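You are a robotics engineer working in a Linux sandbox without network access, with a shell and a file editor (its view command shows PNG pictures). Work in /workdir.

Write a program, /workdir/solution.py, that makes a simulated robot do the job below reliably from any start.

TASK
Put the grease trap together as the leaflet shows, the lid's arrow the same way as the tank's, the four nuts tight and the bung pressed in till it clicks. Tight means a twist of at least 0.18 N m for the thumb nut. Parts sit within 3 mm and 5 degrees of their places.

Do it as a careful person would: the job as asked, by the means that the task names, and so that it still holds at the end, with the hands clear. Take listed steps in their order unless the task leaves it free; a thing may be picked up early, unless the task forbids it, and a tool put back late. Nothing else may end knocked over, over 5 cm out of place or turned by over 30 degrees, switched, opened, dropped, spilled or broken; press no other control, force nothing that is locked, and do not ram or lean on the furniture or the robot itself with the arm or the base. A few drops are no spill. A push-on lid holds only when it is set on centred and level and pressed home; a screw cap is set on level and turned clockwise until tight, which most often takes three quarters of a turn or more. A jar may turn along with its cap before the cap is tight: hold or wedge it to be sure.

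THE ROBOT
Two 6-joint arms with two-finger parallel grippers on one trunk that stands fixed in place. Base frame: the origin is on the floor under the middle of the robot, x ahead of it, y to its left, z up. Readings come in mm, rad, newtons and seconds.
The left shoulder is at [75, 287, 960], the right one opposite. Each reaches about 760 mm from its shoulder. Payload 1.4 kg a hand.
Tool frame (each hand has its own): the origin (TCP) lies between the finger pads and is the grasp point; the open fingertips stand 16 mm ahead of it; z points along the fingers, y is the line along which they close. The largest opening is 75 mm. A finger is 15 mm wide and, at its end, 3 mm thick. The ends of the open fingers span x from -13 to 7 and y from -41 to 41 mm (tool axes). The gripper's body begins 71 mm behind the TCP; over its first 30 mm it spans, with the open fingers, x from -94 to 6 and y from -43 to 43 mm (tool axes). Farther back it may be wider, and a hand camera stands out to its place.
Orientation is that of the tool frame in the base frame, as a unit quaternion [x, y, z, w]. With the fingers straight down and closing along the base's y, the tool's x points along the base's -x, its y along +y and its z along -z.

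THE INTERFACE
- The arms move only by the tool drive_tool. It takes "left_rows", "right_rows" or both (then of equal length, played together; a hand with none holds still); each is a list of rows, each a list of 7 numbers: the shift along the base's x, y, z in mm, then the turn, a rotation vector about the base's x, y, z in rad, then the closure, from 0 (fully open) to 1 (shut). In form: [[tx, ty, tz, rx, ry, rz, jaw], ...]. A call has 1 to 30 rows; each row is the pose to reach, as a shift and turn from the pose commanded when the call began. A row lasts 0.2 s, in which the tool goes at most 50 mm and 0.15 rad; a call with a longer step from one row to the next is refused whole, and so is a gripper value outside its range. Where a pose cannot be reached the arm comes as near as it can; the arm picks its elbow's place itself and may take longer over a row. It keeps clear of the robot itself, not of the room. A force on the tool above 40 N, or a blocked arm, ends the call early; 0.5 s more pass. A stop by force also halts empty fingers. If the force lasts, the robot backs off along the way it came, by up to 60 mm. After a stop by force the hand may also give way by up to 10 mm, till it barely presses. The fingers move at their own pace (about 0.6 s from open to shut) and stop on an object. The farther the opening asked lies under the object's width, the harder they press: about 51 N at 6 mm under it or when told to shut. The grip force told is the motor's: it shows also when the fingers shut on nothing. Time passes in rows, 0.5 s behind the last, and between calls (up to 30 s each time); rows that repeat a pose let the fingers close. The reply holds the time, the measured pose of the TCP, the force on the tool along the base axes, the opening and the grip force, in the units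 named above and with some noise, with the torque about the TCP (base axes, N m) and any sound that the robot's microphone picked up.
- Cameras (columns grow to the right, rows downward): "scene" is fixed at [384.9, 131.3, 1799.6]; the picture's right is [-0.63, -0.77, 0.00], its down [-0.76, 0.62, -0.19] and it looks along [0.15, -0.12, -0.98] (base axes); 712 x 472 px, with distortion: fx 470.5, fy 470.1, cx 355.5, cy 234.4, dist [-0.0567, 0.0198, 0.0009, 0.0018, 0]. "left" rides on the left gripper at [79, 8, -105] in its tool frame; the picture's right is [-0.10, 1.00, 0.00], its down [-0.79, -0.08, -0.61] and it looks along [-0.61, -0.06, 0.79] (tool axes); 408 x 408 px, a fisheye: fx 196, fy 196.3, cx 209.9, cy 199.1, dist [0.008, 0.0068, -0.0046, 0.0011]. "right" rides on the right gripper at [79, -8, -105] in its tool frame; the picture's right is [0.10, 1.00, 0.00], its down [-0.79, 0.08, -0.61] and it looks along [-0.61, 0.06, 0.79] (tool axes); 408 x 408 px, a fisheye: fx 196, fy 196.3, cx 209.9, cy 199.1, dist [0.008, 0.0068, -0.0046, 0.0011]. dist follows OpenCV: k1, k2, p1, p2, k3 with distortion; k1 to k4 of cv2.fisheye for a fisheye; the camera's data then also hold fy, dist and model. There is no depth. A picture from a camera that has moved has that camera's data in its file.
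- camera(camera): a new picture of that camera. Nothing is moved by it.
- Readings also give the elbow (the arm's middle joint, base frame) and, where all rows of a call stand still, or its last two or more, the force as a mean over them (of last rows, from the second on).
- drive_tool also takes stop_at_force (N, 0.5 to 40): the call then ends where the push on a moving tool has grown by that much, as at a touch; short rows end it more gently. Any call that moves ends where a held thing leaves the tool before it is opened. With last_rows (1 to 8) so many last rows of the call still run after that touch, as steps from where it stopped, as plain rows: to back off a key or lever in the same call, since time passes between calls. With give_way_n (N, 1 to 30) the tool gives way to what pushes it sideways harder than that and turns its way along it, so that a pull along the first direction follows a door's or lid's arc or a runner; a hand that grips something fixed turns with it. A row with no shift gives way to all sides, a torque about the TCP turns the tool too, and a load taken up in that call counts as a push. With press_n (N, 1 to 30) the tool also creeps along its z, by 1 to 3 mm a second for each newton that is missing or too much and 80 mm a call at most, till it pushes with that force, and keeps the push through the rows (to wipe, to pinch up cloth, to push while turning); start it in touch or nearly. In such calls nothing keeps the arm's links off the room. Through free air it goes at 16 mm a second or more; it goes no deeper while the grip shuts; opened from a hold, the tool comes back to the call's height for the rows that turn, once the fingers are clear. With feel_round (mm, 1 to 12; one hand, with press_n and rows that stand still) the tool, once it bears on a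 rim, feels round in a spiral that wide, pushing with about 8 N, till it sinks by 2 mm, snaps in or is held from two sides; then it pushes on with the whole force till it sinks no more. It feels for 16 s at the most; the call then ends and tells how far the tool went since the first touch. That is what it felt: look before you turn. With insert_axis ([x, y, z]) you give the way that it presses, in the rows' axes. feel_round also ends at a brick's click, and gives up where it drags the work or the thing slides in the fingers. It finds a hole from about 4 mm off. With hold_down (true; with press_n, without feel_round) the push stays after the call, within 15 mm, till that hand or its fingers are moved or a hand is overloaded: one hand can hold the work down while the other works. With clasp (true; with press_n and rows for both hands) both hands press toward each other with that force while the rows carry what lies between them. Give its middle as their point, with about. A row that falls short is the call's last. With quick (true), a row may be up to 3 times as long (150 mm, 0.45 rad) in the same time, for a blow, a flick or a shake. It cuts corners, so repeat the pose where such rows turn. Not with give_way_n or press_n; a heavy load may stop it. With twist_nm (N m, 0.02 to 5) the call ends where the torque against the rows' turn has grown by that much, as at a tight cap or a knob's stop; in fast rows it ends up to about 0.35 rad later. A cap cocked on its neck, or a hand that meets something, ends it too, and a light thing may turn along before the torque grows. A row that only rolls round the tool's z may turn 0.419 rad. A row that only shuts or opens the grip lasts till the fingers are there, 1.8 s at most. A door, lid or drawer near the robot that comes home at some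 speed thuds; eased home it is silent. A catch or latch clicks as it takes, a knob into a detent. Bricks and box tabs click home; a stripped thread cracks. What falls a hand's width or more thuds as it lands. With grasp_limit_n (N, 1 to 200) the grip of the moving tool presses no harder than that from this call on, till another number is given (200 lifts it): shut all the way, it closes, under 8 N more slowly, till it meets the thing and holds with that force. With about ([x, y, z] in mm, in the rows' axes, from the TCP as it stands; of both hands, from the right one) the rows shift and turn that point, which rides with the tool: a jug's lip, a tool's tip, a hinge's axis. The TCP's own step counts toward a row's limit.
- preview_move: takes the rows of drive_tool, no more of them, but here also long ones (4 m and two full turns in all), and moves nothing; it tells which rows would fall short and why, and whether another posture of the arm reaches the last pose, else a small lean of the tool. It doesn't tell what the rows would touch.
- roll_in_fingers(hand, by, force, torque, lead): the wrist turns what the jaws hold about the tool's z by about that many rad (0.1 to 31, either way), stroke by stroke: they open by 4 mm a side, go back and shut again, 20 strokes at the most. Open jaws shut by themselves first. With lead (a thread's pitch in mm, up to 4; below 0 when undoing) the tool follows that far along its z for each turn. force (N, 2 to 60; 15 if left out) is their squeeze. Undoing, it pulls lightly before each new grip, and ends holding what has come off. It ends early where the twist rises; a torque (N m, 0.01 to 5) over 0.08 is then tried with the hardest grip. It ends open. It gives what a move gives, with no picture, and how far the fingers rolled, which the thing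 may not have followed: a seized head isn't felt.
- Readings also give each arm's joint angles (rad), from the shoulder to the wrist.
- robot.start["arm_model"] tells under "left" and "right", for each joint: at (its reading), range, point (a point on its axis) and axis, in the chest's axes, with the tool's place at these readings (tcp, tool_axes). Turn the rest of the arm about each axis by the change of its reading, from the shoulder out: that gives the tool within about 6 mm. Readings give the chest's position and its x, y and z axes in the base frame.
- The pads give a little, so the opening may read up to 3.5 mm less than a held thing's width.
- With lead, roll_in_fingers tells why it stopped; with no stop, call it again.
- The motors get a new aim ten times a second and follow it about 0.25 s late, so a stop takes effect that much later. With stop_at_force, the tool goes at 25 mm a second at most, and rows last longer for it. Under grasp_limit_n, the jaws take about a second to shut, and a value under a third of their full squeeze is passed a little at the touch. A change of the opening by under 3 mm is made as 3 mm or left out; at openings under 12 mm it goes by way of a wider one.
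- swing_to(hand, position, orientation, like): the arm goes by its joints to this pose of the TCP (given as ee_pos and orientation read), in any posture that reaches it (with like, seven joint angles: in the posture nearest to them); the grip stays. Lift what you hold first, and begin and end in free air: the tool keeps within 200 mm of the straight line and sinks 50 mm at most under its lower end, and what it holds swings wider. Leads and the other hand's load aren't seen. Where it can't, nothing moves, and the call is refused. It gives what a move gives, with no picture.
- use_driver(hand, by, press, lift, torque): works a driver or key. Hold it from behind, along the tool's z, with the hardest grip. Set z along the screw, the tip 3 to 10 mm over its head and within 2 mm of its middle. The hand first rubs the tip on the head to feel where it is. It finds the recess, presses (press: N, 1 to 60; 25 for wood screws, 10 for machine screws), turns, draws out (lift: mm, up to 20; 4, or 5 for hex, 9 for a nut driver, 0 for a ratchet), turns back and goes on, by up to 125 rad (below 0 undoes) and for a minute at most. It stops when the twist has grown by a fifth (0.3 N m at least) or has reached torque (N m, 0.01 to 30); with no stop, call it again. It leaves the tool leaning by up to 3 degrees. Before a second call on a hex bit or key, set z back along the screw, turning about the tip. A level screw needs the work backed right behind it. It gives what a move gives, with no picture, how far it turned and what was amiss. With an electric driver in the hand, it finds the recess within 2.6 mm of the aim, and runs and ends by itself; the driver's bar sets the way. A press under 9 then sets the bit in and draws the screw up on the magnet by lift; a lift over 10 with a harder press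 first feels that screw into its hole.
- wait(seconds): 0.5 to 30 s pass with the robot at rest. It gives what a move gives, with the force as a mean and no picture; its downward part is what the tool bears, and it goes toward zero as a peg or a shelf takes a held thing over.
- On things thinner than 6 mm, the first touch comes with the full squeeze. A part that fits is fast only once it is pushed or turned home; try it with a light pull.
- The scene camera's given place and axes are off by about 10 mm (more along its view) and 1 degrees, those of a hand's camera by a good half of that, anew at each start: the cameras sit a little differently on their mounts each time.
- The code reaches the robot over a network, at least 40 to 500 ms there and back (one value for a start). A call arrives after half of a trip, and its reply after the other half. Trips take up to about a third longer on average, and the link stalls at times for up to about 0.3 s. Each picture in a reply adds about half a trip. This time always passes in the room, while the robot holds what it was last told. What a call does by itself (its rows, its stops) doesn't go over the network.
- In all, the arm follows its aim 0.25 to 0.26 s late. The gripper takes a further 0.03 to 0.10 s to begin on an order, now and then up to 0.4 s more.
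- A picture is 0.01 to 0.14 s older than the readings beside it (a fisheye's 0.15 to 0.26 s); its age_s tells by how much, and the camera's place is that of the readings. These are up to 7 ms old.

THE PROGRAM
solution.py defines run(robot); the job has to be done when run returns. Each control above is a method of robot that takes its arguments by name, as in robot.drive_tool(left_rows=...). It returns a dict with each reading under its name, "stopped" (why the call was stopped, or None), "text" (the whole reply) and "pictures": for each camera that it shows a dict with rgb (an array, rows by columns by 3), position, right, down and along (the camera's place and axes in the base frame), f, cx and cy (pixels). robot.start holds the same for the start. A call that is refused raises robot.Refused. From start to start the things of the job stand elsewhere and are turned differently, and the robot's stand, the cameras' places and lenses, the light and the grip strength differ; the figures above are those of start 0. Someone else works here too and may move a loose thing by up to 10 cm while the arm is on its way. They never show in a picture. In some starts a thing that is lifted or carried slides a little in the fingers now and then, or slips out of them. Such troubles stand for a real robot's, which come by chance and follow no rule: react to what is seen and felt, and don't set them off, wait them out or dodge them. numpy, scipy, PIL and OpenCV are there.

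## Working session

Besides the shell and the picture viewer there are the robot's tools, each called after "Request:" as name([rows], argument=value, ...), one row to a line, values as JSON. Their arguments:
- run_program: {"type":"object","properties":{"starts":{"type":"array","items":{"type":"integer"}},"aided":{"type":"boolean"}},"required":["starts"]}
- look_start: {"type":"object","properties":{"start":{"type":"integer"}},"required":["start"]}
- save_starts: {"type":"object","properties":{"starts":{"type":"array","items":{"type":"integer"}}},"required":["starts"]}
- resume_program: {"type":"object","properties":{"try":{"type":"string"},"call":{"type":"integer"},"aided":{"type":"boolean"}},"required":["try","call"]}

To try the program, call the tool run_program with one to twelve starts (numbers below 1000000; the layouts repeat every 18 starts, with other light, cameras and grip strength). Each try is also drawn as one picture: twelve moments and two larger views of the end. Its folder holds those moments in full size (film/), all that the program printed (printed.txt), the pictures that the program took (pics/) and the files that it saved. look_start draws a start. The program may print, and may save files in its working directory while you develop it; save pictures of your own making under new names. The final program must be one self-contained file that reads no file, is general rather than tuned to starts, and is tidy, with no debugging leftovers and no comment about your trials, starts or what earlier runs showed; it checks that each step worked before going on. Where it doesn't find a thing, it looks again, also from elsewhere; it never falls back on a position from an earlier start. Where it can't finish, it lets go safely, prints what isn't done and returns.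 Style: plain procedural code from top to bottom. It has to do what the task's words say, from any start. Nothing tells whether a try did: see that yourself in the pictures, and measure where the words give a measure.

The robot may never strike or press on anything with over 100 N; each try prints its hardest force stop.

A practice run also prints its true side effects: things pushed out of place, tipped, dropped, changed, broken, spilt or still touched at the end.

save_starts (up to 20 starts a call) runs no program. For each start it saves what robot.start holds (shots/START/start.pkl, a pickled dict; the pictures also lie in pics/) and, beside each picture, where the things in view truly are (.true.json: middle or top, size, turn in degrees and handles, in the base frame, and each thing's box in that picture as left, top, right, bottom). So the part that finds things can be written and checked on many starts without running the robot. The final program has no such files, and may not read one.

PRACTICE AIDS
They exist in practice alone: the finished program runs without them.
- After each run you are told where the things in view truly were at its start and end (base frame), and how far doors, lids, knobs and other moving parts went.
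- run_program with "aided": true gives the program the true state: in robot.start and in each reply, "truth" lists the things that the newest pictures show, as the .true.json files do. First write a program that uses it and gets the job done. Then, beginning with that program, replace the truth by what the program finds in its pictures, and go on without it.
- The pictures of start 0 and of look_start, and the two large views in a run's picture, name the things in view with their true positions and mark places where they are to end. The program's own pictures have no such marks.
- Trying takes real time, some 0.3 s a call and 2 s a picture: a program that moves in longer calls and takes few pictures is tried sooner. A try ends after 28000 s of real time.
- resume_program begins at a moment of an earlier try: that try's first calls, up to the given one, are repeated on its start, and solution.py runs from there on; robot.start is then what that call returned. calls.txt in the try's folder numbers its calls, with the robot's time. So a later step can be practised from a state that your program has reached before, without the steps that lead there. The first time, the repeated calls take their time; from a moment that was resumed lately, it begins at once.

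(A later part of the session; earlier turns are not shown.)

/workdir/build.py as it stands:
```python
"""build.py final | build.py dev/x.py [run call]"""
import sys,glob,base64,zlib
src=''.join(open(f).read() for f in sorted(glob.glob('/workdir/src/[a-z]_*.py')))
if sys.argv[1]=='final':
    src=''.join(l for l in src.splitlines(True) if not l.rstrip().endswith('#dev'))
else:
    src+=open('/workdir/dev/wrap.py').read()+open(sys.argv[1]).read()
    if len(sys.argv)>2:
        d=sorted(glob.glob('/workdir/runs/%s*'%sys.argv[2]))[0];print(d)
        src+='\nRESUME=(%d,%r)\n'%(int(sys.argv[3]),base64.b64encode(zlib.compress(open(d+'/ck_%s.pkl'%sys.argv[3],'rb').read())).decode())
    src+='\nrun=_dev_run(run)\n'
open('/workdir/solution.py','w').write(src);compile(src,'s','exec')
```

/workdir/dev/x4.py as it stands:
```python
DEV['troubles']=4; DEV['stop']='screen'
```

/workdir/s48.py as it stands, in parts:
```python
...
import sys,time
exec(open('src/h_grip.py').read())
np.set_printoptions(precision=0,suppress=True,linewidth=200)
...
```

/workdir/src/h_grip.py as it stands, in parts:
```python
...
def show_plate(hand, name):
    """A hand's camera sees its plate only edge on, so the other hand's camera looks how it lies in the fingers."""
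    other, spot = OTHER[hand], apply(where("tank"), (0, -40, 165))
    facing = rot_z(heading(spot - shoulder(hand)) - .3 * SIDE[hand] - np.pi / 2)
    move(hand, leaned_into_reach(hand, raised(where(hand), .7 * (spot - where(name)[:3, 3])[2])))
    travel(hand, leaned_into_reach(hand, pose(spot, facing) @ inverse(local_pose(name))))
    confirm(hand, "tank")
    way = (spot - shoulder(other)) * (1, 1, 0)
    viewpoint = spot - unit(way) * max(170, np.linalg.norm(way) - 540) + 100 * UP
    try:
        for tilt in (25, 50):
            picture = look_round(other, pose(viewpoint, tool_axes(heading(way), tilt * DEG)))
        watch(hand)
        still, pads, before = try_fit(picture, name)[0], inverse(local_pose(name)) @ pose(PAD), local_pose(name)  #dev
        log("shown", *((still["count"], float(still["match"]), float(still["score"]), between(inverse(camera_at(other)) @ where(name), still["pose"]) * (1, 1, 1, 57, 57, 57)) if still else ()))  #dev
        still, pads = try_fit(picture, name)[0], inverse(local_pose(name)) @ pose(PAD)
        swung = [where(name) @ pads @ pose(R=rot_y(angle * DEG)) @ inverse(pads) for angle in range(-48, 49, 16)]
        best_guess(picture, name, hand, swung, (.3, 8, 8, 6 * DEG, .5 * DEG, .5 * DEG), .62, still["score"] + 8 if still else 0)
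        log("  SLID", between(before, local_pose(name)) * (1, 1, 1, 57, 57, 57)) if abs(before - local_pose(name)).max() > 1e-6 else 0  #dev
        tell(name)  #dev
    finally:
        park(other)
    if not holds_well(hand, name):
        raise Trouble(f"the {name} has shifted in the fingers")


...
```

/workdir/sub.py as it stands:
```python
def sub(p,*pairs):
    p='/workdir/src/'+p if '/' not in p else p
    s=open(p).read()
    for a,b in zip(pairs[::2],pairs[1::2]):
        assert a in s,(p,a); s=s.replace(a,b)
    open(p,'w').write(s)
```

Request:
run_program(starts=[140,147,154,173,178,182,194,177,187,144,150,152], aided=true)

```text
start 140: the program ran to its end; ended at 130 s after 90 calls; force stops 0; side effects: none; picture: runs/068_start140/film.png
truly, at the start (base frame, mm): grease trap tank middle [472.0, 393.0, 818.0], turned -37.0 degrees; perforated screen middle [719.0, 240.0, 797.0], turned -37.0 degrees; arched baffle middle [638.0, 299.0, 798.0], turned -37.0 degrees; low weir middle [679.0, 270.0, 788.0], turned -37.0 degrees; crumb strainer middle [575.0, 171.0, 798.0], turned 53.0 degrees; outlet pipe middle [663.0, 106.0, 792.0], turned -37.0 degrees; trap lid middle [236.0, 516.0, 768.0], turned 53.0 degrees; thumb nut middle [284.0, 350.0, 761.0], turned -37.0 degrees; thumb nut middle [332.0, 314.0, 761.0], turned -37.0 degrees; thumb nut middle [380.0, 278.0, 761.0], turned -37.0 degrees; thumb nut middle [428.0, 242.0, 761.0], turned -37.0 degrees; inspection bung middle [476.0, 207.0, 765.0], turned -37.0 degrees; white parts board middle [447.0, 360.0, 754.0], turned -37.0 degrees; tart middle [200.0, 741.0, 754.0], turned -168.0 degrees; grease trap leaflet middle [646.0, 622.0, 873.0], turned -40.0 degrees
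truly, at the end (base frame, mm): grease trap tank middle [472.0, 393.0, 818.0], turned -37.0 degrees; perforated screen middle [443.0, 414.0, 815.0], turned -37.0 degrees; arched baffle middle [638.0, 299.0, 798.0], turned -37.0 degrees; low weir middle [679.0, 269.0, 788.0], turned -37.0 degrees; crumb strainer middle [574.0, 171.0, 798.0], turned 53.0 degrees; outlet pipe middle [663.0, 106.0, 792.0], turned -37.0 degrees; trap lid middle [236.0, 516.0, 768.0], turned 53.0 degrees; thumb nut middle [284.0, 350.0, 761.0], turned -37.0 degrees; thumb nut middle [332.0, 314.0, 761.0], turned -37.0 degrees; thumb nut middle [380.0, 278.0, 761.0], turned -37.0 degrees; thumb nut middle [428.0, 242.0, 761.0], turned -37.0 degrees; inspection bung middle [476.0, 207.0, 765.0], turned -37.0 degrees; white parts board middle [447.0, 360.0, 754.0], turned -37.0 degrees; grease trap leaflet middle [646.0, 622.0, 873.0], turned -40.0 degrees; tart middle [200.0, 741.0, 754.0], turned -168.0 degrees
screen: the fingers do not get round the screen
EXC SystemExit()

start 147: the program ran to its end; ended at 92 s after 43 calls; force stops 0; side effects: none; picture: runs/068_start147/film.png
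truly, at the start (base frame, mm): grease trap tank middle [480.0, 370.0, 818.0], turned -51.0 degrees; perforated screen middle [682.0, 161.0, 797.0], turned -51.0 degrees; arched baffle middle [619.0, 238.0, 798.0], turned -51.0 degrees; low weir middle [651.0, 200.0, 788.0], turned -51.0 degrees; crumb strainer middle [526.0, 129.0, 798.0], turned 39.0 degrees; outlet pipe middle [596.0, 44.0, 792.0], turned -51.0 degrees; trap lid middle [281.0, 545.0, 768.0], turned 39.0 degrees; thumb nut middle [287.0, 373.0, 761.0], turned -51.0 degrees; thumb nut middle [325.0, 327.0, 761.0], turned -51.0 degrees; thumb nut middle [363.0, 280.0, 761.0], turned -51.0 degrees; thumb nut middle [401.0, 234.0, 761.0], turned -51.0 degrees; inspection bung middle [439.0, 188.0, 765.0], turned -51.0 degrees; white parts board middle [447.0, 343.0, 754.0], turned -51.0 degrees; tart middle [200.0, 741.0, 754.0], turned -168.0 degrees
truly, at the end (base frame, mm): grease trap tank middle [480.0, 370.0, 818.0], turned -51.0 degrees; perforated screen middle [457.0, 397.0, 815.0], turned -51.0 degrees; arched baffle middle [619.0, 238.0, 798.0], turned -51.0 degrees; low weir middle [651.0, 200.0, 788.0], turned -51.0 degrees; crumb strainer middle [526.0, 129.0, 798.0], turned 39.0 degrees; outlet pipe middle [596.0, 44.0, 792.0], turned -51.0 degrees; trap lid middle [281.0, 545.0, 768.0], turned 39.0 degrees; thumb nut middle [287.0, 373.0, 761.0], turned -51.0 degrees; thumb nut middle [325.0, 327.0, 761.0], turned -51.0 degrees; thumb nut middle [363.0, 280.0, 761.0], turned -51.0 degrees; thumb nut middle [401.0, 234.0, 761.0], turned -51.0 degrees; inspection bung middle [439.0, 188.0, 765.0], turned -51.0 degrees; white parts board middle [447.0, 343.0, 754.0], turned -51.0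 degrees; grease trap leaflet middle [600.0, 668.0, 873.0], turned -37.0 degrees; tart middle [200.0, 741.0, 754.0], turned -168.0 degrees
EXC SystemExit()

start 154: the program ran to its end; ended at 98 s after 57 calls; force stops 0; side effects: none; picture: runs/068_start154/film.png
truly, at the start (base frame, mm): grease trap tank middle [462.0, 369.0, 818.0], turned -41.0 degrees; perforated screen middle [698.0, 198.0, 797.0], turned -41.0 degrees; arched baffle middle [622.0, 263.0, 798.0], turned -41.0 degrees; low weir middle [660.0, 231.0, 788.0], turned -41.0 degrees; crumb strainer middle [549.0, 140.0, 798.0], turned 49.0 degrees; outlet pipe middle [633.0, 69.0, 792.0], turned -41.0 degrees; trap lid middle [236.0, 508.0, 768.0], turned 49.0 degrees; thumb nut middle [272.0, 339.0, 761.0], turned -41.0 degrees; thumb nut middle [317.0, 300.0, 761.0], turned -41.0 degrees; thumb nut middle [363.0, 261.0, 761.0], turned -41.0 degrees; thumb nut middle [408.0, 222.0, 761.0], turned -41.0 degrees; inspection bung middle [454.0, 182.0, 765.0], turned -41.0 degrees; white parts board middle [435.0, 337.0, 754.0], turned -41.0 degrees
truly, at the end (base frame, mm): grease trap tank middle [462.0, 369.0, 818.0], turned -41.0 degrees; perforated screen middle [435.0, 391.0, 815.0], turned -41.0 degrees; arched baffle middle [622.0, 263.0, 798.0], turned -41.0 degrees; low weir middle [660.0, 231.0, 788.0], turned -41.0 degrees; crumb strainer middle [549.0, 140.0, 798.0], turned 49.0 degrees; outlet pipe middle [633.0, 69.0, 792.0], turned -41.0 degrees; trap lid middle [236.0, 508.0, 768.0], turned 49.0 degrees; thumb nut middle [272.0, 339.0, 761.0], turned -41.0 degrees; thumb nut middle [317.0, 300.0, 761.0], turned -41.0 degrees; thumb nut middle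 [363.0, 261.0, 761.0], turned -41.0 degrees; thumb nut middle [408.0, 222.0, 761.0], turned -41.0 degrees; inspection bung middle [454.0, 182.0, 765.0], turned -41.0 degrees; white parts board middle [435.0, 337.0, 754.0], turned -41.0 degrees; grease trap leaflet middle [599.0, 611.0, 873.0], turned -38.0 degrees; tart middle [200.0, 741.0, 754.0], turned -168.0 degrees
EXC SystemExit()

start 173: the program ran to its end; ended at 94 s after 53 calls; force stops 0; side effects: none; picture: runs/068_start173/film.png
truly, at the start (base frame, mm): grease trap tank middle [445.0, -15.0, 818.0], turned -87.0 degrees; perforated screen middle [486.0, -303.0, 797.0], turned -87.0 degrees; arched baffle middle [480.0, -203.0, 798.0], turned -87.0 degrees; low weir middle [483.0, -253.0, 788.0], turned -87.0 degrees; crumb strainer middle [341.0, -237.0, 798.0], turned 3.0 degrees; outlet pipe middle [347.0, -346.0, 792.0], turned -87.0 degrees; trap lid middle [388.0, 244.0, 768.0], turned 3.0 degrees; thumb nut middle [291.0, 101.0, 761.0], turned -87.0 degrees; thumb nut middle [295.0, 41.0, 761.0], turned -87.0 degrees; thumb nut middle [298.0, -19.0, 761.0], turned -87.0 degrees; thumb nut middle [302.0, -79.0, 761.0], turned -87.0 degrees; inspection bung middle [305.0, -138.0, 765.0], turned -87.0 degrees; white parts board middle [403.0, -18.0, 754.0], turned -87.0 degrees
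truly, at the end (base frame, mm): grease trap tank middle [445.0, -15.0, 818.0], turned -87.0 degrees; perforated screen middle [442.0, 20.0, 815.0], turned -87.0 degrees; arched baffle middle [480.0, -203.0, 798.0], turned -87.0 degrees; low weir middle [483.0, -253.0, 788.0], turned -87.0 degrees; crumb strainer middle [341.0, -237.0, 798.0], turned 3.0 degrees; outlet pipe middle [347.0, -346.0, 792.0], turned -87.0 degrees; trap lid middle [388.0, 244.0, 768.0], turned 3.0 degrees; thumb nut middle [291.0, 101.0, 761.0], turned -87.0 degrees; thumb nut middle [295.0, 41.0, 761.0], turned -87.0 degrees; thumb nut middle [298.0, -19.0, 761.0], turned -87.0 degrees; thumb nut middle [302.0, -79.0, 761.0], turned -87.0 degrees; inspection bung middle [305.0, -138.0, 765.0], turned -87.0 degrees; white parts board middle [403.0, -18.0, 754.0], turned -87.0 degrees; tart middle [516.0, 433.0, 754.0], turned 147.0 degrees; tart middle [516.0, 516.0, 754.0], turned 90.0 degrees; grease trap leaflet middle [767.0, 2.0, 873.0], turned -97.0 degrees
EXC SystemExit()

start 178: the program ran to its end; ended at 82 s after 46 calls; force stops 0; side effects: none; picture: runs/068_start178/film.png
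truly, at the start (base frame, mm): grease trap tank middle [489.0, 391.0, 818.0], turned -48.0 degrees; perforated screen middle [702.0, 193.0, 797.0], turned -48.0 degrees; arched baffle middle [635.0, 267.0, 798.0], turned -48.0 degrees; low weir middle [668.0, 230.0, 788.0], turned -48.0 degrees; crumb strainer middle [547.0, 154.0, 798.0], turned 42.0 degrees; outlet pipe middle [621.0, 72.0, 792.0], turned -48.0 degrees; trap lid middle [281.0, 556.0, 768.0], turned 42.0 degrees; thumb nut middle [296.0, 385.0, 761.0], turned -48.0 degrees; thumb nut middle [336.0, 340.0, 761.0], turned -48.0 degrees; thumb nut middle [377.0, 296.0, 761.0], turned -48.0 degrees; thumb nut middle [417.0, 252.0, 761.0], turned -48.0 degrees; inspection bung middle [458.0, 207.0, 765.0], turned -48.0 degrees; white parts board middle [458.0, 363.0, 754.0], turned -48.0 degrees; grease trap leaflet middle [620.0, 603.0, 873.0], turned -43.0 degrees; tart middle [200.0, 741.0, 754.0], turned -168.0 degrees
truly, at the end (base frame, mm): grease trap tank middle [489.0, 391.0, 818.0], turned -48.0 degrees; perforated screen middle [465.0, 417.0, 815.0], turned -48.0 degrees; arched baffle middle [635.0, 267.0, 798.0], turned -48.0 degrees; low weir middle [668.0, 230.0, 788.0], turned -48.0 degrees; crumb strainer middle [547.0, 154.0, 798.0], turned 42.0 degrees; outlet pipe middle [621.0, 72.0, 792.0], turned -48.0 degrees; trap lid middle [281.0, 556.0, 768.0], turned 42.0 degrees; thumb nut middle [296.0, 384.0, 761.0], turned -48.0 degrees; thumb nut middle [336.0, 340.0, 761.0], turned -48.0 degrees; thumb nut middle [377.0, 296.0, 761.0], turned -48.0 degrees; thumb nut middle [417.0, 252.0, 761.0], turned -48.0 degrees; inspection bung middle [458.0, 207.0, 765.0], turned -48.0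 degrees; white parts board middle [458.0, 363.0, 754.0], turned -48.0 degrees; grease trap leaflet middle [620.0, 603.0, 873.0], turned -43.0 degrees; tart middle [200.0, 741.0, 754.0], turned -168.0 degrees
EXC SystemExit()

start 182: the program ran to its end; ended at 88 s after 50 calls; force stops 0; side effects: none; picture: runs/068_start182/film.png
truly, at the start (base frame, mm): grease trap tank middle [470.0, 382.0, 818.0], turned -41.0 degrees; perforated screen middle [703.0, 208.0, 797.0], turned -41.0 degrees; arched baffle middle [628.0, 275.0, 798.0], turned -41.0 degrees; low weir middle [666.0, 241.0, 788.0], turned -41.0 degrees; crumb strainer middle [554.0, 152.0, 798.0], turned 49.0 degrees; outlet pipe middle [637.0, 79.0, 792.0], turned -41.0 degrees; trap lid middle [246.0, 524.0, 768.0], turned 49.0 degrees; thumb nut middle [279.0, 354.0, 761.0], turned -41.0 degrees; thumb nut middle [324.0, 315.0, 761.0], turned -41.0 degrees; thumb nut middle [369.0, 275.0, 761.0], turned -41.0 degrees; thumb nut middle [414.0, 235.0, 761.0], turned -41.0 degrees; inspection bung middle [459.0, 196.0, 765.0], turned -41.0 degrees; white parts board middle [442.0, 351.0, 754.0], turned -41.0 degrees; grease trap leaflet middle [545.0, 650.0, 873.0], turned -48.0 degrees
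truly, at the end (base frame, mm): grease trap tank middle [470.0, 382.0, 818.0], turned -41.0 degrees; perforated screen middle [443.0, 405.0, 815.0], turned -41.0 degrees; arched baffle middle [628.0, 274.0, 798.0], turned -41.0 degrees; low weir middle [666.0, 241.0, 788.0], turned -41.0 degrees; crumb strainer middle [554.0, 152.0, 798.0], turned 49.0 degrees; outlet pipe middle [636.0, 79.0, 792.0], turned -41.0 degrees; trap lid middle [245.0, 524.0, 768.0], turned 49.0 degrees; thumb nut middle [279.0, 354.0, 761.0], turned -41.0 degrees; thumb nut middle [324.0, 315.0, 761.0], turned -41.0 degrees; thumb nut middle [369.0, 275.0, 761.0], turned -41.0 degrees; thumb nut middle [414.0, 235.0, 761.0], turned -41.0 degrees; inspection bung middle [459.0, 196.0, 765.0], turned -41.0 degrees; white parts board middle [442.0, 350.0, 754.0], turned -41.0 degrees; grease trap leaflet middle [545.0, 650.0, 873.0], turned -48.0 degrees
EXC SystemExit()

start 194: the program ran to its end; ended at 101 s after 54 calls; force stops 0; side effects: none; picture: runs/068_start194/film.png
truly, at the start (base frame, mm): grease trap tank middle [472.0, 393.0, 818.0], turned -37.0 degrees; perforated screen middle [719.0, 240.0, 797.0], turned -37.0 degrees; arched baffle middle [638.0, 299.0, 798.0], turned -37.0 degrees; low weir middle [679.0, 270.0, 788.0], turned -37.0 degrees; crumb strainer middle [575.0, 171.0, 798.0], turned 53.0 degrees; outlet pipe middle [663.0, 106.0, 792.0], turned -37.0 degrees; trap lid middle [236.0, 516.0, 768.0], turned 53.0 degrees; thumb nut middle [284.0, 350.0, 761.0], turned -37.0 degrees; thumb nut middle [332.0, 314.0, 761.0], turned -37.0 degrees; thumb nut middle [380.0, 278.0, 761.0], turned -37.0 degrees; thumb nut middle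 [428.0, 242.0, 761.0], turned -37.0 degrees; inspection bung middle [476.0, 207.0, 765.0], turned -37.0 degrees; white parts board middle [447.0, 360.0, 754.0], turned -37.0 degrees
truly, at the end (base frame, mm): grease trap tank middle [472.0, 393.0, 818.0], turned -37.0 degrees; perforated screen middle [443.0, 413.0, 815.0], turned -37.0 degrees; arched baffle middle [638.0, 299.0, 798.0], turned -37.0 degrees; low weir middle [679.0, 269.0, 788.0], turned -37.0 degrees; crumb strainer middle [574.0, 171.0, 798.0], turned 53.0 degrees; outlet pipe middle [663.0, 106.0, 792.0], turned -37.0 degrees; trap lid middle [236.0, 516.0, 768.0], turned 53.0 degrees; thumb nut middle [284.0, 350.0, 761.0], turned -37.0 degrees; thumb nut middle [332.0, 314.0, 761.0], turned -37.0 degrees; thumb nut middle [380.0, 278.0, 761.0], turned -37.0 degrees; thumb nut middle [428.0, 242.0, 761.0], turned -37.0 degrees; inspection bung middle [476.0, 207.0, 765.0], turned -37.0 degrees; white parts board middle [447.0, 360.0, 754.0], turned -37.0 degrees; grease trap leaflet middle [646.0, 622.0, 873.0], turned -40.0 degrees; tart middle [200.0, 741.0, 754.0], turned -168.0 degrees
EXC SystemExit()

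start 177: the program ran to its end; ended at 87 s after 52 calls; force stops 0; side effects: none; picture: runs/068_start177/film.png
truly, at the start (base frame, mm): grease trap tank middle [451.0, 365.0, 818.0], turned -46.0 degrees; perforated screen middle [670.0, 173.0, 797.0], turned -46.0 degrees; arched baffle middle [601.0, 245.0, 798.0], turned -46.0 degrees; low weir middle [636.0, 209.0, 788.0], turned -46.0 degrees; crumb strainer middle [517.0, 129.0, 798.0], turned 44.0 degrees; outlet pipe middle [594.0, 50.0, 792.0], turned -46.0 degrees; trap lid middle [239.0, 524.0, 768.0], turned 44.0 degrees; thumb nut middle [259.0, 352.0, 761.0], turned -46.0 degrees; thumb nut middle [300.0, 309.0, 761.0], turned -46.0 degrees; thumb nut middle [342.0, 266.0, 761.0], turned -46.0 degrees; thumb nut middle [384.0, 223.0, 761.0], turned -46.0 degrees; inspection bung middle [426.0, 180.0, 765.0], turned -46.0 degrees; white parts board middle [421.0, 336.0, 754.0], turned -46.0 degrees
truly, at the end (base frame, mm): grease trap tank middle [451.0, 365.0, 818.0], turned -46.0 degrees; perforated screen middle [426.0, 389.0, 815.0], turned -46.0 degrees; arched baffle middle [601.0, 245.0, 798.0], turned -46.0 degrees; low weir middle [636.0, 209.0, 788.0], turned -46.0 degrees; crumb strainer middle [517.0, 129.0, 798.0], turned 44.0 degrees; outlet pipe middle [594.0, 50.0, 792.0], turned -46.0 degrees; trap lid middle [239.0, 523.0, 768.0], turned 44.0 degrees; thumb nut middle [259.0, 352.0, 761.0], turned -46.0 degrees; thumb nut middle [300.0, 309.0, 761.0], turned -46.0 degrees; thumb nut middle [342.0, 266.0, 761.0], turned -46.0 degrees; thumb nut middle [384.0, 223.0, 761.0], turned -46.0 degrees; inspection bung middle [426.0, 180.0, 765.0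], turned -46.0 degrees; white parts board middle [421.0, 336.0, 754.0], turned -46.0 degrees; grease trap leaflet middle [753.0, 574.0, 873.0], turned -55.0 degrees; tart middle [200.0, 741.0, 754.0], turned -168.0 degrees
EXC SystemExit()

start 187: the program ran to its end; ended at 104 s after 62 calls; force stops 0; side effects: none; picture: runs/068_start187/film.png
truly, at the start (base frame, mm): grease trap tank middle [451.0, 395.0, 818.0], turned -43.0 degrees; perforated screen middle [679.0, 215.0, 797.0], turned -43.0 degrees; arched baffle middle [606.0, 283.0, 798.0], turned -43.0 degrees; low weir middle [643.0, 249.0, 788.0], turned -43.0 degrees; crumb strainer middle [528.0, 163.0, 798.0], turned 47.0 degrees; outlet pipe middle [609.0, 88.0, 792.0], turned -43.0 degrees; trap lid middle [230.0, 543.0, 768.0], turned 47.0 degrees; thumb nut middle [259.0, 372.0, 761.0], turned -43.0 degrees; thumb nut middle [303.0, 332.0, 761.0], turned -43.0 degrees; thumb nut middle [347.0, 291.0, 761.0], turned -43.0 degrees; thumb nut middle [391.0, 250.0, 761.0], turned -43.0 degrees; inspection bung middle [435.0, 209.0, 765.0], turned -43.0 degrees; white parts board middle [422.0, 364.0, 754.0], turned -43.0 degrees; tart middle [200.0, 741.0, 754.0], turned -168.0 degrees; grease trap leaflet middle [651.0, 618.0, 873.0], turned -32.0 degrees
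truly, at the end (base frame, mm): grease trap tank middle [451.0, 395.0, 818.0], turned -43.0 degrees; perforated screen middle [425.0, 419.0, 815.0], turned -43.0 degrees; arched baffle middle [606.0, 283.0, 798.0], turned -43.0 degrees; low weir middle [643.0, 249.0, 788.0], turned -43.0 degrees; crumb strainer middle [528.0, 163.0, 798.0], turned 47.0 degrees; outlet pipe middle [609.0, 88.0, 792.0], turned -43.0 degrees; trap lid middle [230.0, 543.0, 768.0], turned 47.0 degrees; thumb nut middle [259.0, 372.0, 761.0], turned -43.0 degrees; thumb nut middle [303.0, 331.0, 761.0], turned -43.0 degrees; thumb nut middle [347.0, 291.0, 761.0], turned -43.0 degrees; thumb nut middle [391.0, 250.0, 761.0], turned -43.0 degrees; inspection bung middle [435.0, 209.0, 765.0], turned -43.0 degrees; white parts board middle [422.0, 364.0, 754.0], turned -43.0 degrees; grease trap leaflet middle [651.0, 618.0, 873.0], turned -32.0 degrees; tart middle [200.0, 741.0, 754.0], turned -168.0 degrees; tart middle [260.0, 801.0, 754.0], turned -54.0 degrees
EXC SystemExit()

start 144: the program ran to its end; ended at 134 s after 97 calls; force stops 0; side effects: none; picture: runs/068_start144/film.png
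truly, at the start (base frame, mm): grease trap tank middle [565.0, -80.0, 818.0], turned -93.0 degrees; perforated screen middle [576.0, -371.0, 797.0], turned -93.0 degrees; arched baffle middle [580.0, -271.0, 798.0], turned -93.0 degrees; low weir middle [578.0, -321.0, 788.0], turned -93.0 degrees; crumb strainer middle [438.0, -290.0, 798.0], turned -3.0 degrees; outlet pipe middle [433.0, -400.0, 792.0], turned -93.0 degrees; trap lid middle [534.0, 183.0, 768.0], turned -3.0 degrees; thumb nut middle [423.0, 51.0, 761.0], turned -93.0 degrees; thumb nut middle [421.0, -9.0, 761.0], turned -93.0 degrees; thumb nut middle [418.0, -69.0, 761.0], turned -93.0 degrees; thumb nut middle [415.0, -129.0, 761.0], turned -93.0 degrees; inspection bung middle [413.0, -189.0, 765.0], turned -93.0 degrees; white parts board middle [523.0, -78.0, 754.0], turned -93.0 degrees
truly, at the end (base frame, mm): grease trap tank middle [539.0, -74.0, 818.0], turned -77.0 degrees; perforated screen middle [531.0, -40.0, 815.0], turned -77.0 degrees; arched baffle middle [580.0, -271.0, 798.0], turned -93.0 degrees; low weir middle [578.0, -321.0, 788.0], turned -93.0 degrees; crumb strainer middle [438.0, -290.0, 798.0], turned -3.0 degrees; outlet pipe middle [433.0, -400.0, 792.0], turned -93.0 degrees; trap lid middle [534.0, 183.0, 768.0], turned -3.0 degrees; thumb nut middle [423.0, 51.0, 761.0], turned -93.0 degrees; thumb nut middle [420.0, -9.0, 761.0], turned -93.0 degrees; thumb nut middle [418.0, -69.0, 761.0], turned -93.0 degrees; thumb nut middle [415.0, -129.0, 761.0], turned -93.0 degrees; inspection bung middle [412.0, -189.0, 765.0], turned -93.0 degrees; white parts board middle [522.0, -78.0, 754.0], turned -93.0 degrees; grease trap leaflet middle [908.0,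 -9.0, 873.0], turned -102.0 degrees
EXC SystemExit()

start 150: the program ran to its end; ended at 150 s after 93 calls; force stops 0; side effects: none; picture: runs/068_start150/film.png
truly, at the start (base frame, mm): grease trap tank middle [584.0, -67.0, 818.0], turned -95.0 degrees; perforated screen middle [583.0, -358.0, 797.0], turned -95.0 degrees; arched baffle middle [592.0, -258.0, 798.0], turned -95.0 degrees; low weir middle [588.0, -308.0, 788.0], turned -95.0 degrees; crumb strainer middle [449.0, -271.0, 798.0], turned -5.0 degrees; outlet pipe middle [440.0, -381.0, 792.0], turned -95.0 degrees; trap lid middle [564.0, 198.0, 768.0], turned -5.0 degrees; thumb nut middle [448.0, 70.0, 761.0], turned -95.0 degrees; thumb nut middle [443.0, 10.0, 761.0], turned -95.0 degrees; thumb nut middle [438.0, -50.0, 761.0], turned -95.0 degrees; thumb nut middle [433.0, -109.0, 761.0], turned -95.0 degrees; inspection bung middle [428.0, -169.0, 765.0], turned -95.0 degrees; white parts board middle [542.0, -63.0, 754.0], turned -95.0 degrees
truly, at the end (base frame, mm): grease trap tank middle [549.0, -60.0, 818.0], turned -75.0 degrees; perforated screen middle [539.0, -26.0, 815.0], turned -75.0 degrees; arched baffle middle [592.0, -258.0, 798.0], turned -95.0 degrees; low weir middle [587.0, -308.0, 788.0], turned -95.0 degrees; crumb strainer middle [449.0, -271.0, 798.0], turned -5.0 degrees; outlet pipe middle [440.0, -381.0, 792.0], turned -95.0 degrees; trap lid middle [564.0, 198.0, 768.0], turned -5.0 degrees; thumb nut middle [448.0, 70.0, 761.0], turned -95.0 degrees; thumb nut middle [443.0, 10.0, 761.0], turned -95.0 degrees; thumb nut middle [438.0, -50.0, 761.0], turned -95.0 degrees; thumb nut middle [433.0, -109.0, 761.0],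 turned -95.0 degrees; inspection bung middle [428.0, -169.0, 765.0], turned -95.0 degrees; white parts board middle [542.0, -64.0, 754.0], turned -95.0 degrees; grease trap leaflet middle [879.0, -91.0, 873.0], turned -105.0 degrees
EXC SystemExit()

start 152: the program ran to its end; ended at 91 s after 50 calls; force stops 0; side effects: none; picture: runs/068_start152/film.png
truly, at the start (base frame, mm): grease trap tank middle [491.0, 412.0, 818.0], turned -50.0 degrees; perforated screen middle [698.0, 207.0, 797.0], turned -50.0 degrees; arched baffle middle [633.0, 283.0, 798.0], turned -50.0 degrees; low weir middle [665.0, 245.0, 788.0], turned -50.0 degrees; crumb strainer middle [542.0, 173.0, 798.0], turned 40.0 degrees; outlet pipe middle [613.0, 89.0, 792.0], turned -50.0 degrees; trap lid middle [289.0, 584.0, 768.0], turned 40.0 degrees; thumb nut middle [298.0, 412.0, 761.0], turned -50.0 degrees; thumb nut middle [337.0, 366.0, 761.0], turned -50.0 degrees; thumb nut middle [376.0, 321.0, 761.0], turned -50.0 degrees; thumb nut middle [415.0, 275.0, 761.0], turned -50.0 degrees; inspection bung middle [454.0, 229.0, 765.0], turned -50.0 degrees; white parts board middle [459.0, 385.0, 754.0], turned -50.0 degrees
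truly, at the end (base frame, mm): grease trap tank middle [491.0, 412.0, 818.0], turned -50.0 degrees; perforated screen middle [469.0, 438.0, 815.0], turned -50.0 degrees; arched baffle middle [633.0, 283.0, 798.0], turned -50.0 degrees; low weir middle [665.0, 245.0, 788.0], turned -50.0 degrees; crumb strainer middle [542.0, 173.0, 798.0], turned 40.0 degrees; outlet pipe middle [613.0, 89.0, 792.0], turned -50.0 degrees; trap lid middle [289.0, 584.0, 768.0], turned 40.0 degrees; thumb nut middle [298.0, 412.0, 761.0], turned -50.0 degrees; thumb nut middle [337.0, 366.0, 761.0], turned -50.0 degrees; thumb nut middle [376.0, 321.0, 761.0], turned -50.0 degrees; thumb nut middle [415.0, 275.0, 761.0], turned -50.0 degrees; inspection bung middle [454.0, 229.0, 765.0], turned -50.0 degrees; white parts board middle [459.0, 385.0, 754.0], turned -50.0 degrees; grease trap leaflet middle [641.0, 686.0, 873.0], turned -45.0 degrees; tart middle [200.0, 741.0, 754.0], turned -168.0 degrees; tart middle [260.0, 801.0, 754.0], turned -54.0 degrees
EXC SystemExit()
```

```bash
cd /workdir && for d in runs/068*; do echo "# $d"; grep -A12 "\] shown" $d/dev.txt | grep -E "shown|SLID|truth|holds" | sed 's/  */ /g' | cut -c1-170; done
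```

```text
# runs/068_start140
[57] shown 131 0.78 25.53 [-1.9 -2.7 -3.2 -2.3 0.4 0.7]
[57] truth screen [ -6.9 -49. 151. ] yaw -61.00 tilt 3 | belief [ -4.4 -47.3 153.9] yaw -61.2 tilt 0.9
[58] holds 1.07 [ -0. -50.2 76.1] -13.36 -12.42
# runs/068_start144
[77] shown 162 0.78 36.81 [ 0.9 0.3 -0. -0.2 -0.2 0.2]
[77] truth screen [ -0. -40. 161.] yaw 30.00 tilt 0 | belief [ 1.3 -40.6 161.2] yaw 30.3 tilt 0.3
[78] holds 0.70 [ 0. 0.1 68.3] 9.14 9.10
# runs/068_start147
[23] shown 134 0.76 25.43 [-1.8 1. -0.5 0. 0.4 0.9]
[23] truth screen [ -1.8 -43.6 158. ] yaw -48.00 tilt 1 | belief [ -2. -42.5 158.6] yaw -48.5 tilt 1.1
[24] holds 0.78 [ 0. -42.7 75.2] -7.22 -8.06
# runs/068_start150
[75] shown 158 0.80 41.01 [ 0.6 -1.5 0.1 -0.3 -0.4 0.1]
[75] truth screen [ 1.7 -43.9 159. ] yaw 29.00 tilt 1 | belief [ 1.4 -43.3 160.2] yaw 29.1 tilt 1.0
[76] holds 1.94 [-0. 0.9 70.7] 9.12 8.79
# runs/068_start152
[27] shown 122 0.78 26.11 [-1.5 0.2 0.1 0.1 0.3 0.9]
[27] truth screen [ -1.2 -43.4 156. ] yaw -44.00 tilt 1 | belief [ -0.1 -42.3 156.9] yaw -44.2 tilt 1.2
[28] holds 1.75 [ 0. -41.3 76.6] -6.90 -7.61
# runs/068_start154
[29] shown 148 0.77 26.80 [-2.4 1.4 -1. 0.2 0.6 1.1]
[29] truth screen [ -3.1 -43.7 161. ] yaw -59.00 tilt 0 | belief [ -2.9 -43.1 162.4] yaw -59.8 tilt 0.4
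[30] holds 1.57 [ -0. -41.8 73.6] -8.05 -14.53
# runs/068_start173
[31] shown 163 0.79 40.53 [ 0.2 -1. 0.8 -0. -0.1 -0.1]
[31] truth screen [ -0.1 -41. 166. ] yaw 54.00 tilt 0 | belief [ -0.6 -40.1 166.7] yaw 54.0 tilt 0.3
[32] holds 0.62 [ 0. -0.1 68.4] 8.37 8.33
# runs/068_start177
[28] shown 142 0.82 35.14 [-1.8 1.7 -1.2 -0. 0.2 1.2]
[28] truth screen [ 0. -43.1 156. ] yaw -53.00 tilt 2 | belief [ -0.4 -42.6 157.3] yaw -54.0 tilt 1.4
[29] holds 1.80 [ 0. -42.9 73.5] -5.53 -7.04
# runs/068_start178
[24] shown 130 0.62 3.92 [-1.3 -3.2 0.8 -1.4 0.4 0.6]
[24] SLID [-0.2 -6.9 -5.8 -5.9 -0.2 0.9]
[24] truth screen [ -5.4 -44.9 155. ] yaw -49.00 tilt 7 | belief [ -3.4 -42.6 154.6] yaw -48.3 tilt 6.7
[25] holds 6.42 [ -0.1 -42.5 76.4] -7.21 -10.46
# runs/068_start182
[28] shown 136 0.77 25.98 [-1.6 -1.5 -3. -0.9 0.2 0.9]
[28] truth screen [ -2.9 -40.9 155. ] yaw -58.00 tilt 2 | belief [ -0.2 -39.2 157.3] yaw -57.9 tilt 1.6
[29] holds 0.81 [ 0. -42.8 74.8] -7.79 -8.79
# runs/068_start187
[34] shown 139 0.79 8.96 [-2.2 -6.5 -6.4 -4.2 0.5 0.7]
[34] SLID [-0.2 -7.5 -6.4 -5. -0.2 0.6]
[34] truth screen [ -6.5 -44.3 150. ] yaw -55.00 tilt 6 | belief [ -5.3 -42.8 150. ] yaw -53.8 tilt 5.8
[35] holds 5.44 [ 0.2 -41.6 77.2] -5.40 -10.81
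# runs/068_start194
[34] shown 125 0.76 24.15 [-1.5 1.4 1.2 0.2 0.1 0.9]
[34] truth screen [ -0.3 -42.8 158. ] yaw -60.00 tilt 1 | belief [ 1.1 -41.5 156.4] yaw -60.6 tilt 1.0
[35] holds 1.53 [ -0. -51.1 74.1] -13.35 -13.50
```

```bash
cd /workdir && python3 - <<'E'
from sub import sub
sub('h_grip.py','still["score"] + 8 if still else 0','still["score"] + 3 if still else 0')
E
for r in 057_start140 054_start140 063_start187 062_start187; do echo "# $r"; ls runs/$r | grep ck_ | tr '\n' ' '; echo; grep -E "==|truth screen|SLID" runs/$r/dev.txt | sed 's/  */ /g' | cut -c1-150 | head -24; done
```

```text
# 057_start140
ck_126.pkl ck_79.pkl 
[79] == trouble screen t=109 real=48
[83] truth screen [110.2 21.7 162. ] yaw 1.00 tilt 37 | belief [112.2 43.8 169.9] yaw 0.1 tilt 40.0
[85] truth screen [110. 20.2 147. ] yaw 1.00 tilt 37 | belief [111.5 42.2 155.4] yaw 0.2 tilt 40.2
[87] truth screen [113.6 20.5 148. ] yaw 1.00 tilt 37 | belief [115.3 42.1 155.2] yaw -0.3 tilt 40.3
[89] truth screen [113. 21.3 138. ] yaw 1.00 tilt 37 | belief [115.1 43.4 145.7] yaw -0.1 tilt 39.9
[91] truth screen [113. 21.3 138. ] yaw 1.00 tilt 37 | belief [115.4 0.3 114. ] yaw -0.0 tilt 0.0
[102] truth screen [-39.4 -5.9 147. ] yaw 0.00 tilt 10 | belief [-38.7 -3.7 149. ] yaw 0.2 tilt 9.8
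[104] truth screen [-40.2 -6.5 125. ] yaw 0.00 tilt 10 | belief [-37.8 -5.4 126.9] yaw 0.3 tilt 9.8
[107] truth screen [-36.4 -4.9 128. ] yaw 0.00 tilt 10 | belief [-34.3 -3.9 129.4] yaw -0.1 tilt 10.1
[112] truth screen [-37. -4.1 128. ] yaw 0.00 tilt 10 | belief [-34.9 -3.8 129.8] yaw -0.0 tilt 10.2
[118] truth screen [-35.8 -0.7 81. ] yaw 0.00 tilt 0 | belief [-34.4 1.1 82.4] yaw -0.1 tilt 0.6
[120] truth screen [-35.8 -0.7 41. ] yaw 0.00 tilt 1 | belief [-34.4 0.5 41.7] yaw -0.1 tilt 1.1
[126] truth screen [-35.6 0.7 18. ] yaw 1.00 tilt 0 | belief [-35.1 0.1 19.1] yaw 0.0 tilt 0.0
[126] == done screen t=172 real=95
 if DEV.get('stop')==label or DEV['nt']>=DEV.get('troubles',99): raise SystemExit
# 054_start140
ck_0.pkl ck_17.pkl ck_25.pkl ck_28.pkl ck_57.pkl ck_73.pkl 
[0] == done finding the kit t=0 real=3
[0] == done bringing the tank within reach t=0 real=3
[12] truth screen [289.3 26.5 0. ] yaw 0.00 tilt 0 | belief [291.4 25. -0.5] yaw -0.5 tilt 0.1
[17] == round screen t=28 real=23
[25] truth screen [293.6 10.9 28. ] yaw -8.00 tilt 18 | belief [296.7 23.1 46.2] yaw -8.6 tilt 3.2
[25] == took screen t=39 real=32
[28] SLID [ -0.8 -16.8 -15.5 -12.8 0.3 0.6]
[28] == trouble screen t=44 real=37
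[32] truth screen [113.4 -5.9 140. ] yaw 0.00 tilt 7 | belief [114.4 1. 142.9] yaw -0.1 tilt 0.4
[34] truth screen [111. -7.7 124. ] yaw 0.00 tilt 7 | belief [112.8 -0.7 126.7] yaw 0.0 tilt 1.0
[37] truth screen [113.2 -7.3 126. ] yaw 0.00 tilt 7 | belief [114.6 -0.7 128.2] yaw -0.1 tilt 0.1
[40] truth screen [112.8 -0.1 125. ] yaw 3.00 tilt 14 | belief [114.3 4.3 125.7] yaw 3.0 tilt 9.2
[41] truth screen [112.8 -0.1 125. ] yaw 3.00 tilt 14 | belief [115.9 0.7 114. ] yaw 0.0 tilt 0.0
[57] == trouble screen t=76 real=58
[73] == trouble screen t=104 real=75
 if DEV.get('stop')==label or DEV['nt']>=DEV.get('troubles',99): raise SystemExit
# 063_start187
ck_139.pkl ck_67.pkl 
[29] truth screen [112.4 -1.8 158. ] yaw -1.00 tilt 1 | belief [113.5 -1.9 141.4] yaw -0.6 tilt 1.5
[30] truth screen [112.4 -1.8 158. ] yaw -1.00 tilt 1 | belief [113.4 -1.9 141.5] yaw -0.6 tilt 1.5
[32] truth screen [112.4 -1.8 139. ] yaw 0.00 tilt 1 | belief [113.3 -1.4 122.7] yaw -0.2 tilt 1.5
[36] truth screen [114.6 0.2 142. ] yaw -1.00 tilt 1 | belief [115. 1.1 125.3] yaw -0.4 tilt 0.3
[38] truth screen [110.9 -6. 118. ] yaw -1.00 tilt 2 | belief [110.8 -6. 101.2] yaw -0.6 tilt 3.1
[46] truth screen [101.7 -6.4 81. ] yaw 1.00 tilt 39 | belief [110.1 -8.1 114. ] yaw -0.0 tilt 0.0
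[48] truth screen [102.3 -7.1 81. ] yaw 1.00 tilt 39 | belief [105.7 -8.1 113.8] yaw -0.7 tilt 1.6
[50] truth screen [104.5 -6.5 106. ] yaw 0.00 tilt 39 | belief [107.2 -8. 139.1] yaw -0.7 tilt 1.5
[55] truth screen [-46.5 4.5 124. ] yaw 0.00 tilt 30 | belief [-46.5 -2.3 155.9] yaw -0.1 tilt 9.7
[57] truth screen [-35.3 2.6 92. ] yaw 0.00 tilt 30 | belief [-34.5 -3.9 125. ] yaw -0.3 tilt 9.5
[62] truth screen [-45.9 3.7 107. ] yaw 0.00 tilt 30 | belief [-47.1 -2.4 140.5] yaw 0.0 tilt 10.3
[67] == trouble screen t=84 real=41
[71] truth screen [118.4 -12.6 139. ] yaw 1.00 tilt 40 | belief [118.6 11.5 144.4] yaw -0.5 tilt 7.4
[72] truth screen [118.4 -12.6 139. ] yaw 1.00 tilt 40 | belief [118.5 11.4 144.6] yaw -0.5 tilt 7.4
[74] truth screen [118.4 -14. 138. ] yaw 2.00 tilt 36 | belief [117.9 9.5 145.2] yaw 0.5 tilt 4.1
[79] truth screen [119.8 -14.1 138. ] yaw 2.00 tilt 35 | belief [118.8 8.8 144.9] yaw 0.7 tilt 3.4
[84] truth screen [119.9 -11.3 137. ] yaw 3.00 tilt 35 | belief [119.2 11.5 144.9] yaw 1.3 tilt 2.9
[89] truth screen [120.6 -10.6 137. ] yaw 3.00 tilt 35 | belief [119.4 12.2 145.1] yaw 1.6 tilt 2.7
[95] truth screen [119.9 -9.8 137. ] yaw 3.00 tilt 34 | belief [118.7 12.8 144.8] yaw 1.1 tilt 3.1
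[101] truth screen [119. 45.4 113. ] yaw 0.00 tilt 4 | belief [119.5 11.2 114. ] yaw -0.0 tilt 0.0
[103] truth screen [117.6 45.4 113. ] yaw 1.00 tilt 1 | belief [118.7 11.2 113.8] yaw 0.2 tilt 0.7
[105] truth screen [119.7 44.6 137. ] yaw 0.00 tilt 1 | belief [119.8 11.3 138.2] yaw -0.0 tilt 1.1
[108] truth screen [-35.8 29.6 152. ] yaw 0.00 tilt 9 | belief [-36. -3.6 147.7] yaw 0.1 tilt 9.4
[114] truth screen [-23.8 28.4 137. ] yaw -1.00 tilt 9 | belief [-24. -4.7 132.4] yaw -0.4 tilt 8.7
# 062_start187
ck_141.pkl ck_64.pkl 
[29] truth screen [112.4 -1.8 158. ] yaw -1.00 tilt 1 | belief [113.4 -1.8 141.7] yaw -0.5 tilt 1.5
[31] truth screen [113.8 -1.9 143. ] yaw 0.00 tilt 0 | belief [114.9 -1.4 126.8] yaw -0.2 tilt 0.8
[34] truth screen [113.2 -1.1 144. ] yaw 0.00 tilt 1 | belief [114. 0.5 127.4] yaw 0.5 tilt 1.0
[36] truth screen [112.5 -0.4 128. ] yaw 0.00 tilt 0 | belief [112.8 0.4 112.2] yaw 0.1 tilt 0.8
[38] truth screen [112.5 -0.4 128. ] yaw 0.00 tilt 0 | belief [112.5 -0.2 114. ] yaw -0.0 tilt 0.0
[55] truth screen [101.1 -1.4 82. ] yaw -1.00 tilt 33 | belief [103.4 1.4 113.6] yaw -1.3 tilt 1.8
[57] truth screen [101.8 -2.1 107. ] yaw -2.00 tilt 33 | belief [103.7 1.4 138.7] yaw -1.3 tilt 1.5
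[60] truth screen [-36.1 -0.9 117. ] yaw -1.00 tilt 23 | belief [-35.5 -2.7 148. ] yaw -0.3 tilt 9.9
[64] == trouble screen t=81 real=46
[68] truth screen [107.6 -39.1 125. ] yaw -1.00 tilt 31 | belief [107.6 -10.3 156.1] yaw -0.3 tilt 17.3
[70] truth screen [107.6 -39.1 119. ] yaw 0.00 tilt 31 | belief [106.8 -8.3 148.6] yaw 0.5 tilt 14.9
[75] truth screen [107.6 -39.1 120. ] yaw 1.00 tilt 29 | belief [106.8 -6.6 148.1] yaw 1.7 tilt 15.1
[80] truth screen [108.2 -41.3 121. ] yaw 2.00 tilt 28 | belief [107.3 -7.8 149.3] yaw 1.9 tilt 15.3
[85] truth screen [108.2 -41.3 122. ] yaw 2.00 tilt 27 | belief [107.6 -8. 149.7] yaw 2.2 tilt 15.6
[91] truth screen [107. -37. 121.] yaw 1.00 tilt 23 | belief [105.3 -5.1 150.5] yaw 1.7 tilt 18.9
[93] truth screen [107. -37. 121.] yaw 1.00 tilt 23 | belief [105.8 12.7 114. ] yaw -0.0 tilt 0.0
[105] truth screen [103.1 -6.4 81. ] yaw 0.00 tilt 39 | belief [103.8 14.2 113.3] yaw -0.0 tilt 0.4
[107] truth screen [104.5 -6.5 107. ] yaw 0.00 tilt 39 | belief [105.9 13.7 138.9] yaw -0.2 tilt 0.4
[114] truth screen [-27.6 -20.3 114. ] yaw 0.00 tilt 34 | belief [-25.7 -1.6 154.9] yaw -0.1 tilt 9.2
[116] truth screen [-35.3 -17.9 93. ] yaw 0.00 tilt 33 | belief [-35. 0.4 133.9] yaw 0.5 tilt 10.5
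[121] truth screen [-34.6 -18.6 94. ] yaw 0.00 tilt 33 | belief [-34. -0.4 134.5] yaw 0.4 tilt 10.6
[126] truth screen [-33.9 -19.3 94. ] yaw 0.00 tilt 33 | belief [-33.8 -0.4 134.5] yaw 0.5 tilt 10.7
[131] truth screen [-33.2 -20.1 94. ] yaw 0.00 tilt 33 | belief [-33.4 -1.1 135.1] yaw 0.7 tilt 10.7
[141] truth screen [-29.3 -8.2 82. ] yaw 2.00 tilt 38 | belief [-30.8 15. 121.6] yaw 1.6 tilt 6.7
```

```bash
cd /workdir && python3 build.py dev/x4.py 054_start140 25
```

```text
/workdir/runs/054_start140
```

Request:
resume_program(try="054_start140", call=25, aided=true)

```text
start 140: the program ran to its end; ended at 154 s after 70 calls; force stops 0; side effects: none; picture: runs/069_start140/film.png
truly, at the start (base frame, mm): grease trap tank middle [472.0, 393.0, 818.0], turned -37.0 degrees; perforated screen middle [719.0, 240.0, 797.0], turned -37.0 degrees; arched baffle middle [638.0, 299.0, 798.0], turned -37.0 degrees; low weir middle [679.0, 270.0, 788.0], turned -37.0 degrees; crumb strainer middle [575.0, 171.0, 798.0], turned 53.0 degrees; outlet pipe middle [663.0, 106.0, 792.0], turned -37.0 degrees; trap lid middle [236.0, 516.0, 768.0], turned 53.0 degrees; thumb nut middle [284.0, 350.0, 761.0], turned -37.0 degrees; thumb nut middle [332.0, 314.0, 761.0], turned -37.0 degrees; thumb nut middle [380.0, 278.0, 761.0], turned -37.0 degrees; thumb nut middle [428.0, 242.0, 761.0], turned -37.0 degrees; inspection bung middle [476.0, 207.0, 765.0], turned -37.0 degrees; white parts board middle [447.0, 360.0, 754.0], turned -37.0 degrees; tart middle [200.0, 741.0, 754.0], turned -168.0 degrees; grease trap leaflet middle [646.0, 622.0, 873.0], turned -40.0 degrees
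truly, at the end (base frame, mm): grease trap tank middle [472.0, 393.0, 818.0], turned -37.0 degrees; perforated screen middle [444.0, 414.0, 815.0], turned -37.0 degrees; arched baffle middle [638.0, 299.0, 798.0], turned -37.0 degrees; low weir middle [679.0, 269.0, 788.0], turned -37.0 degrees; crumb strainer middle [575.0, 172.0, 798.0], turned 54.0 degrees; outlet pipe middle [663.0, 106.0, 792.0], turned -37.0 degrees; trap lid middle [236.0, 516.0, 768.0], turned 53.0 degrees; thumb nut middle [284.0, 350.0, 761.0], turned -37.0 degrees; thumb nut middle [332.0, 314.0, 761.0], turned -37.0 degrees; thumb nut middle [380.0, 278.0, 761.0], turned -37.0 degrees; thumb nut middle [428.0, 242.0, 761.0], turned -37.0 degrees; inspection bung middle [476.0, 207.0, 765.0], turned -37.0 degrees; white parts board middle [447.0, 360.0, 754.0], turned -37.0 degrees; grease trap leaflet middle [646.0, 622.0, 873.0], turned -40.0 degrees; tart middle [200.0, 741.0, 754.0], turned -168.0 degrees
screen: the screen has shifted in the fingers
EXC SystemExit()
```

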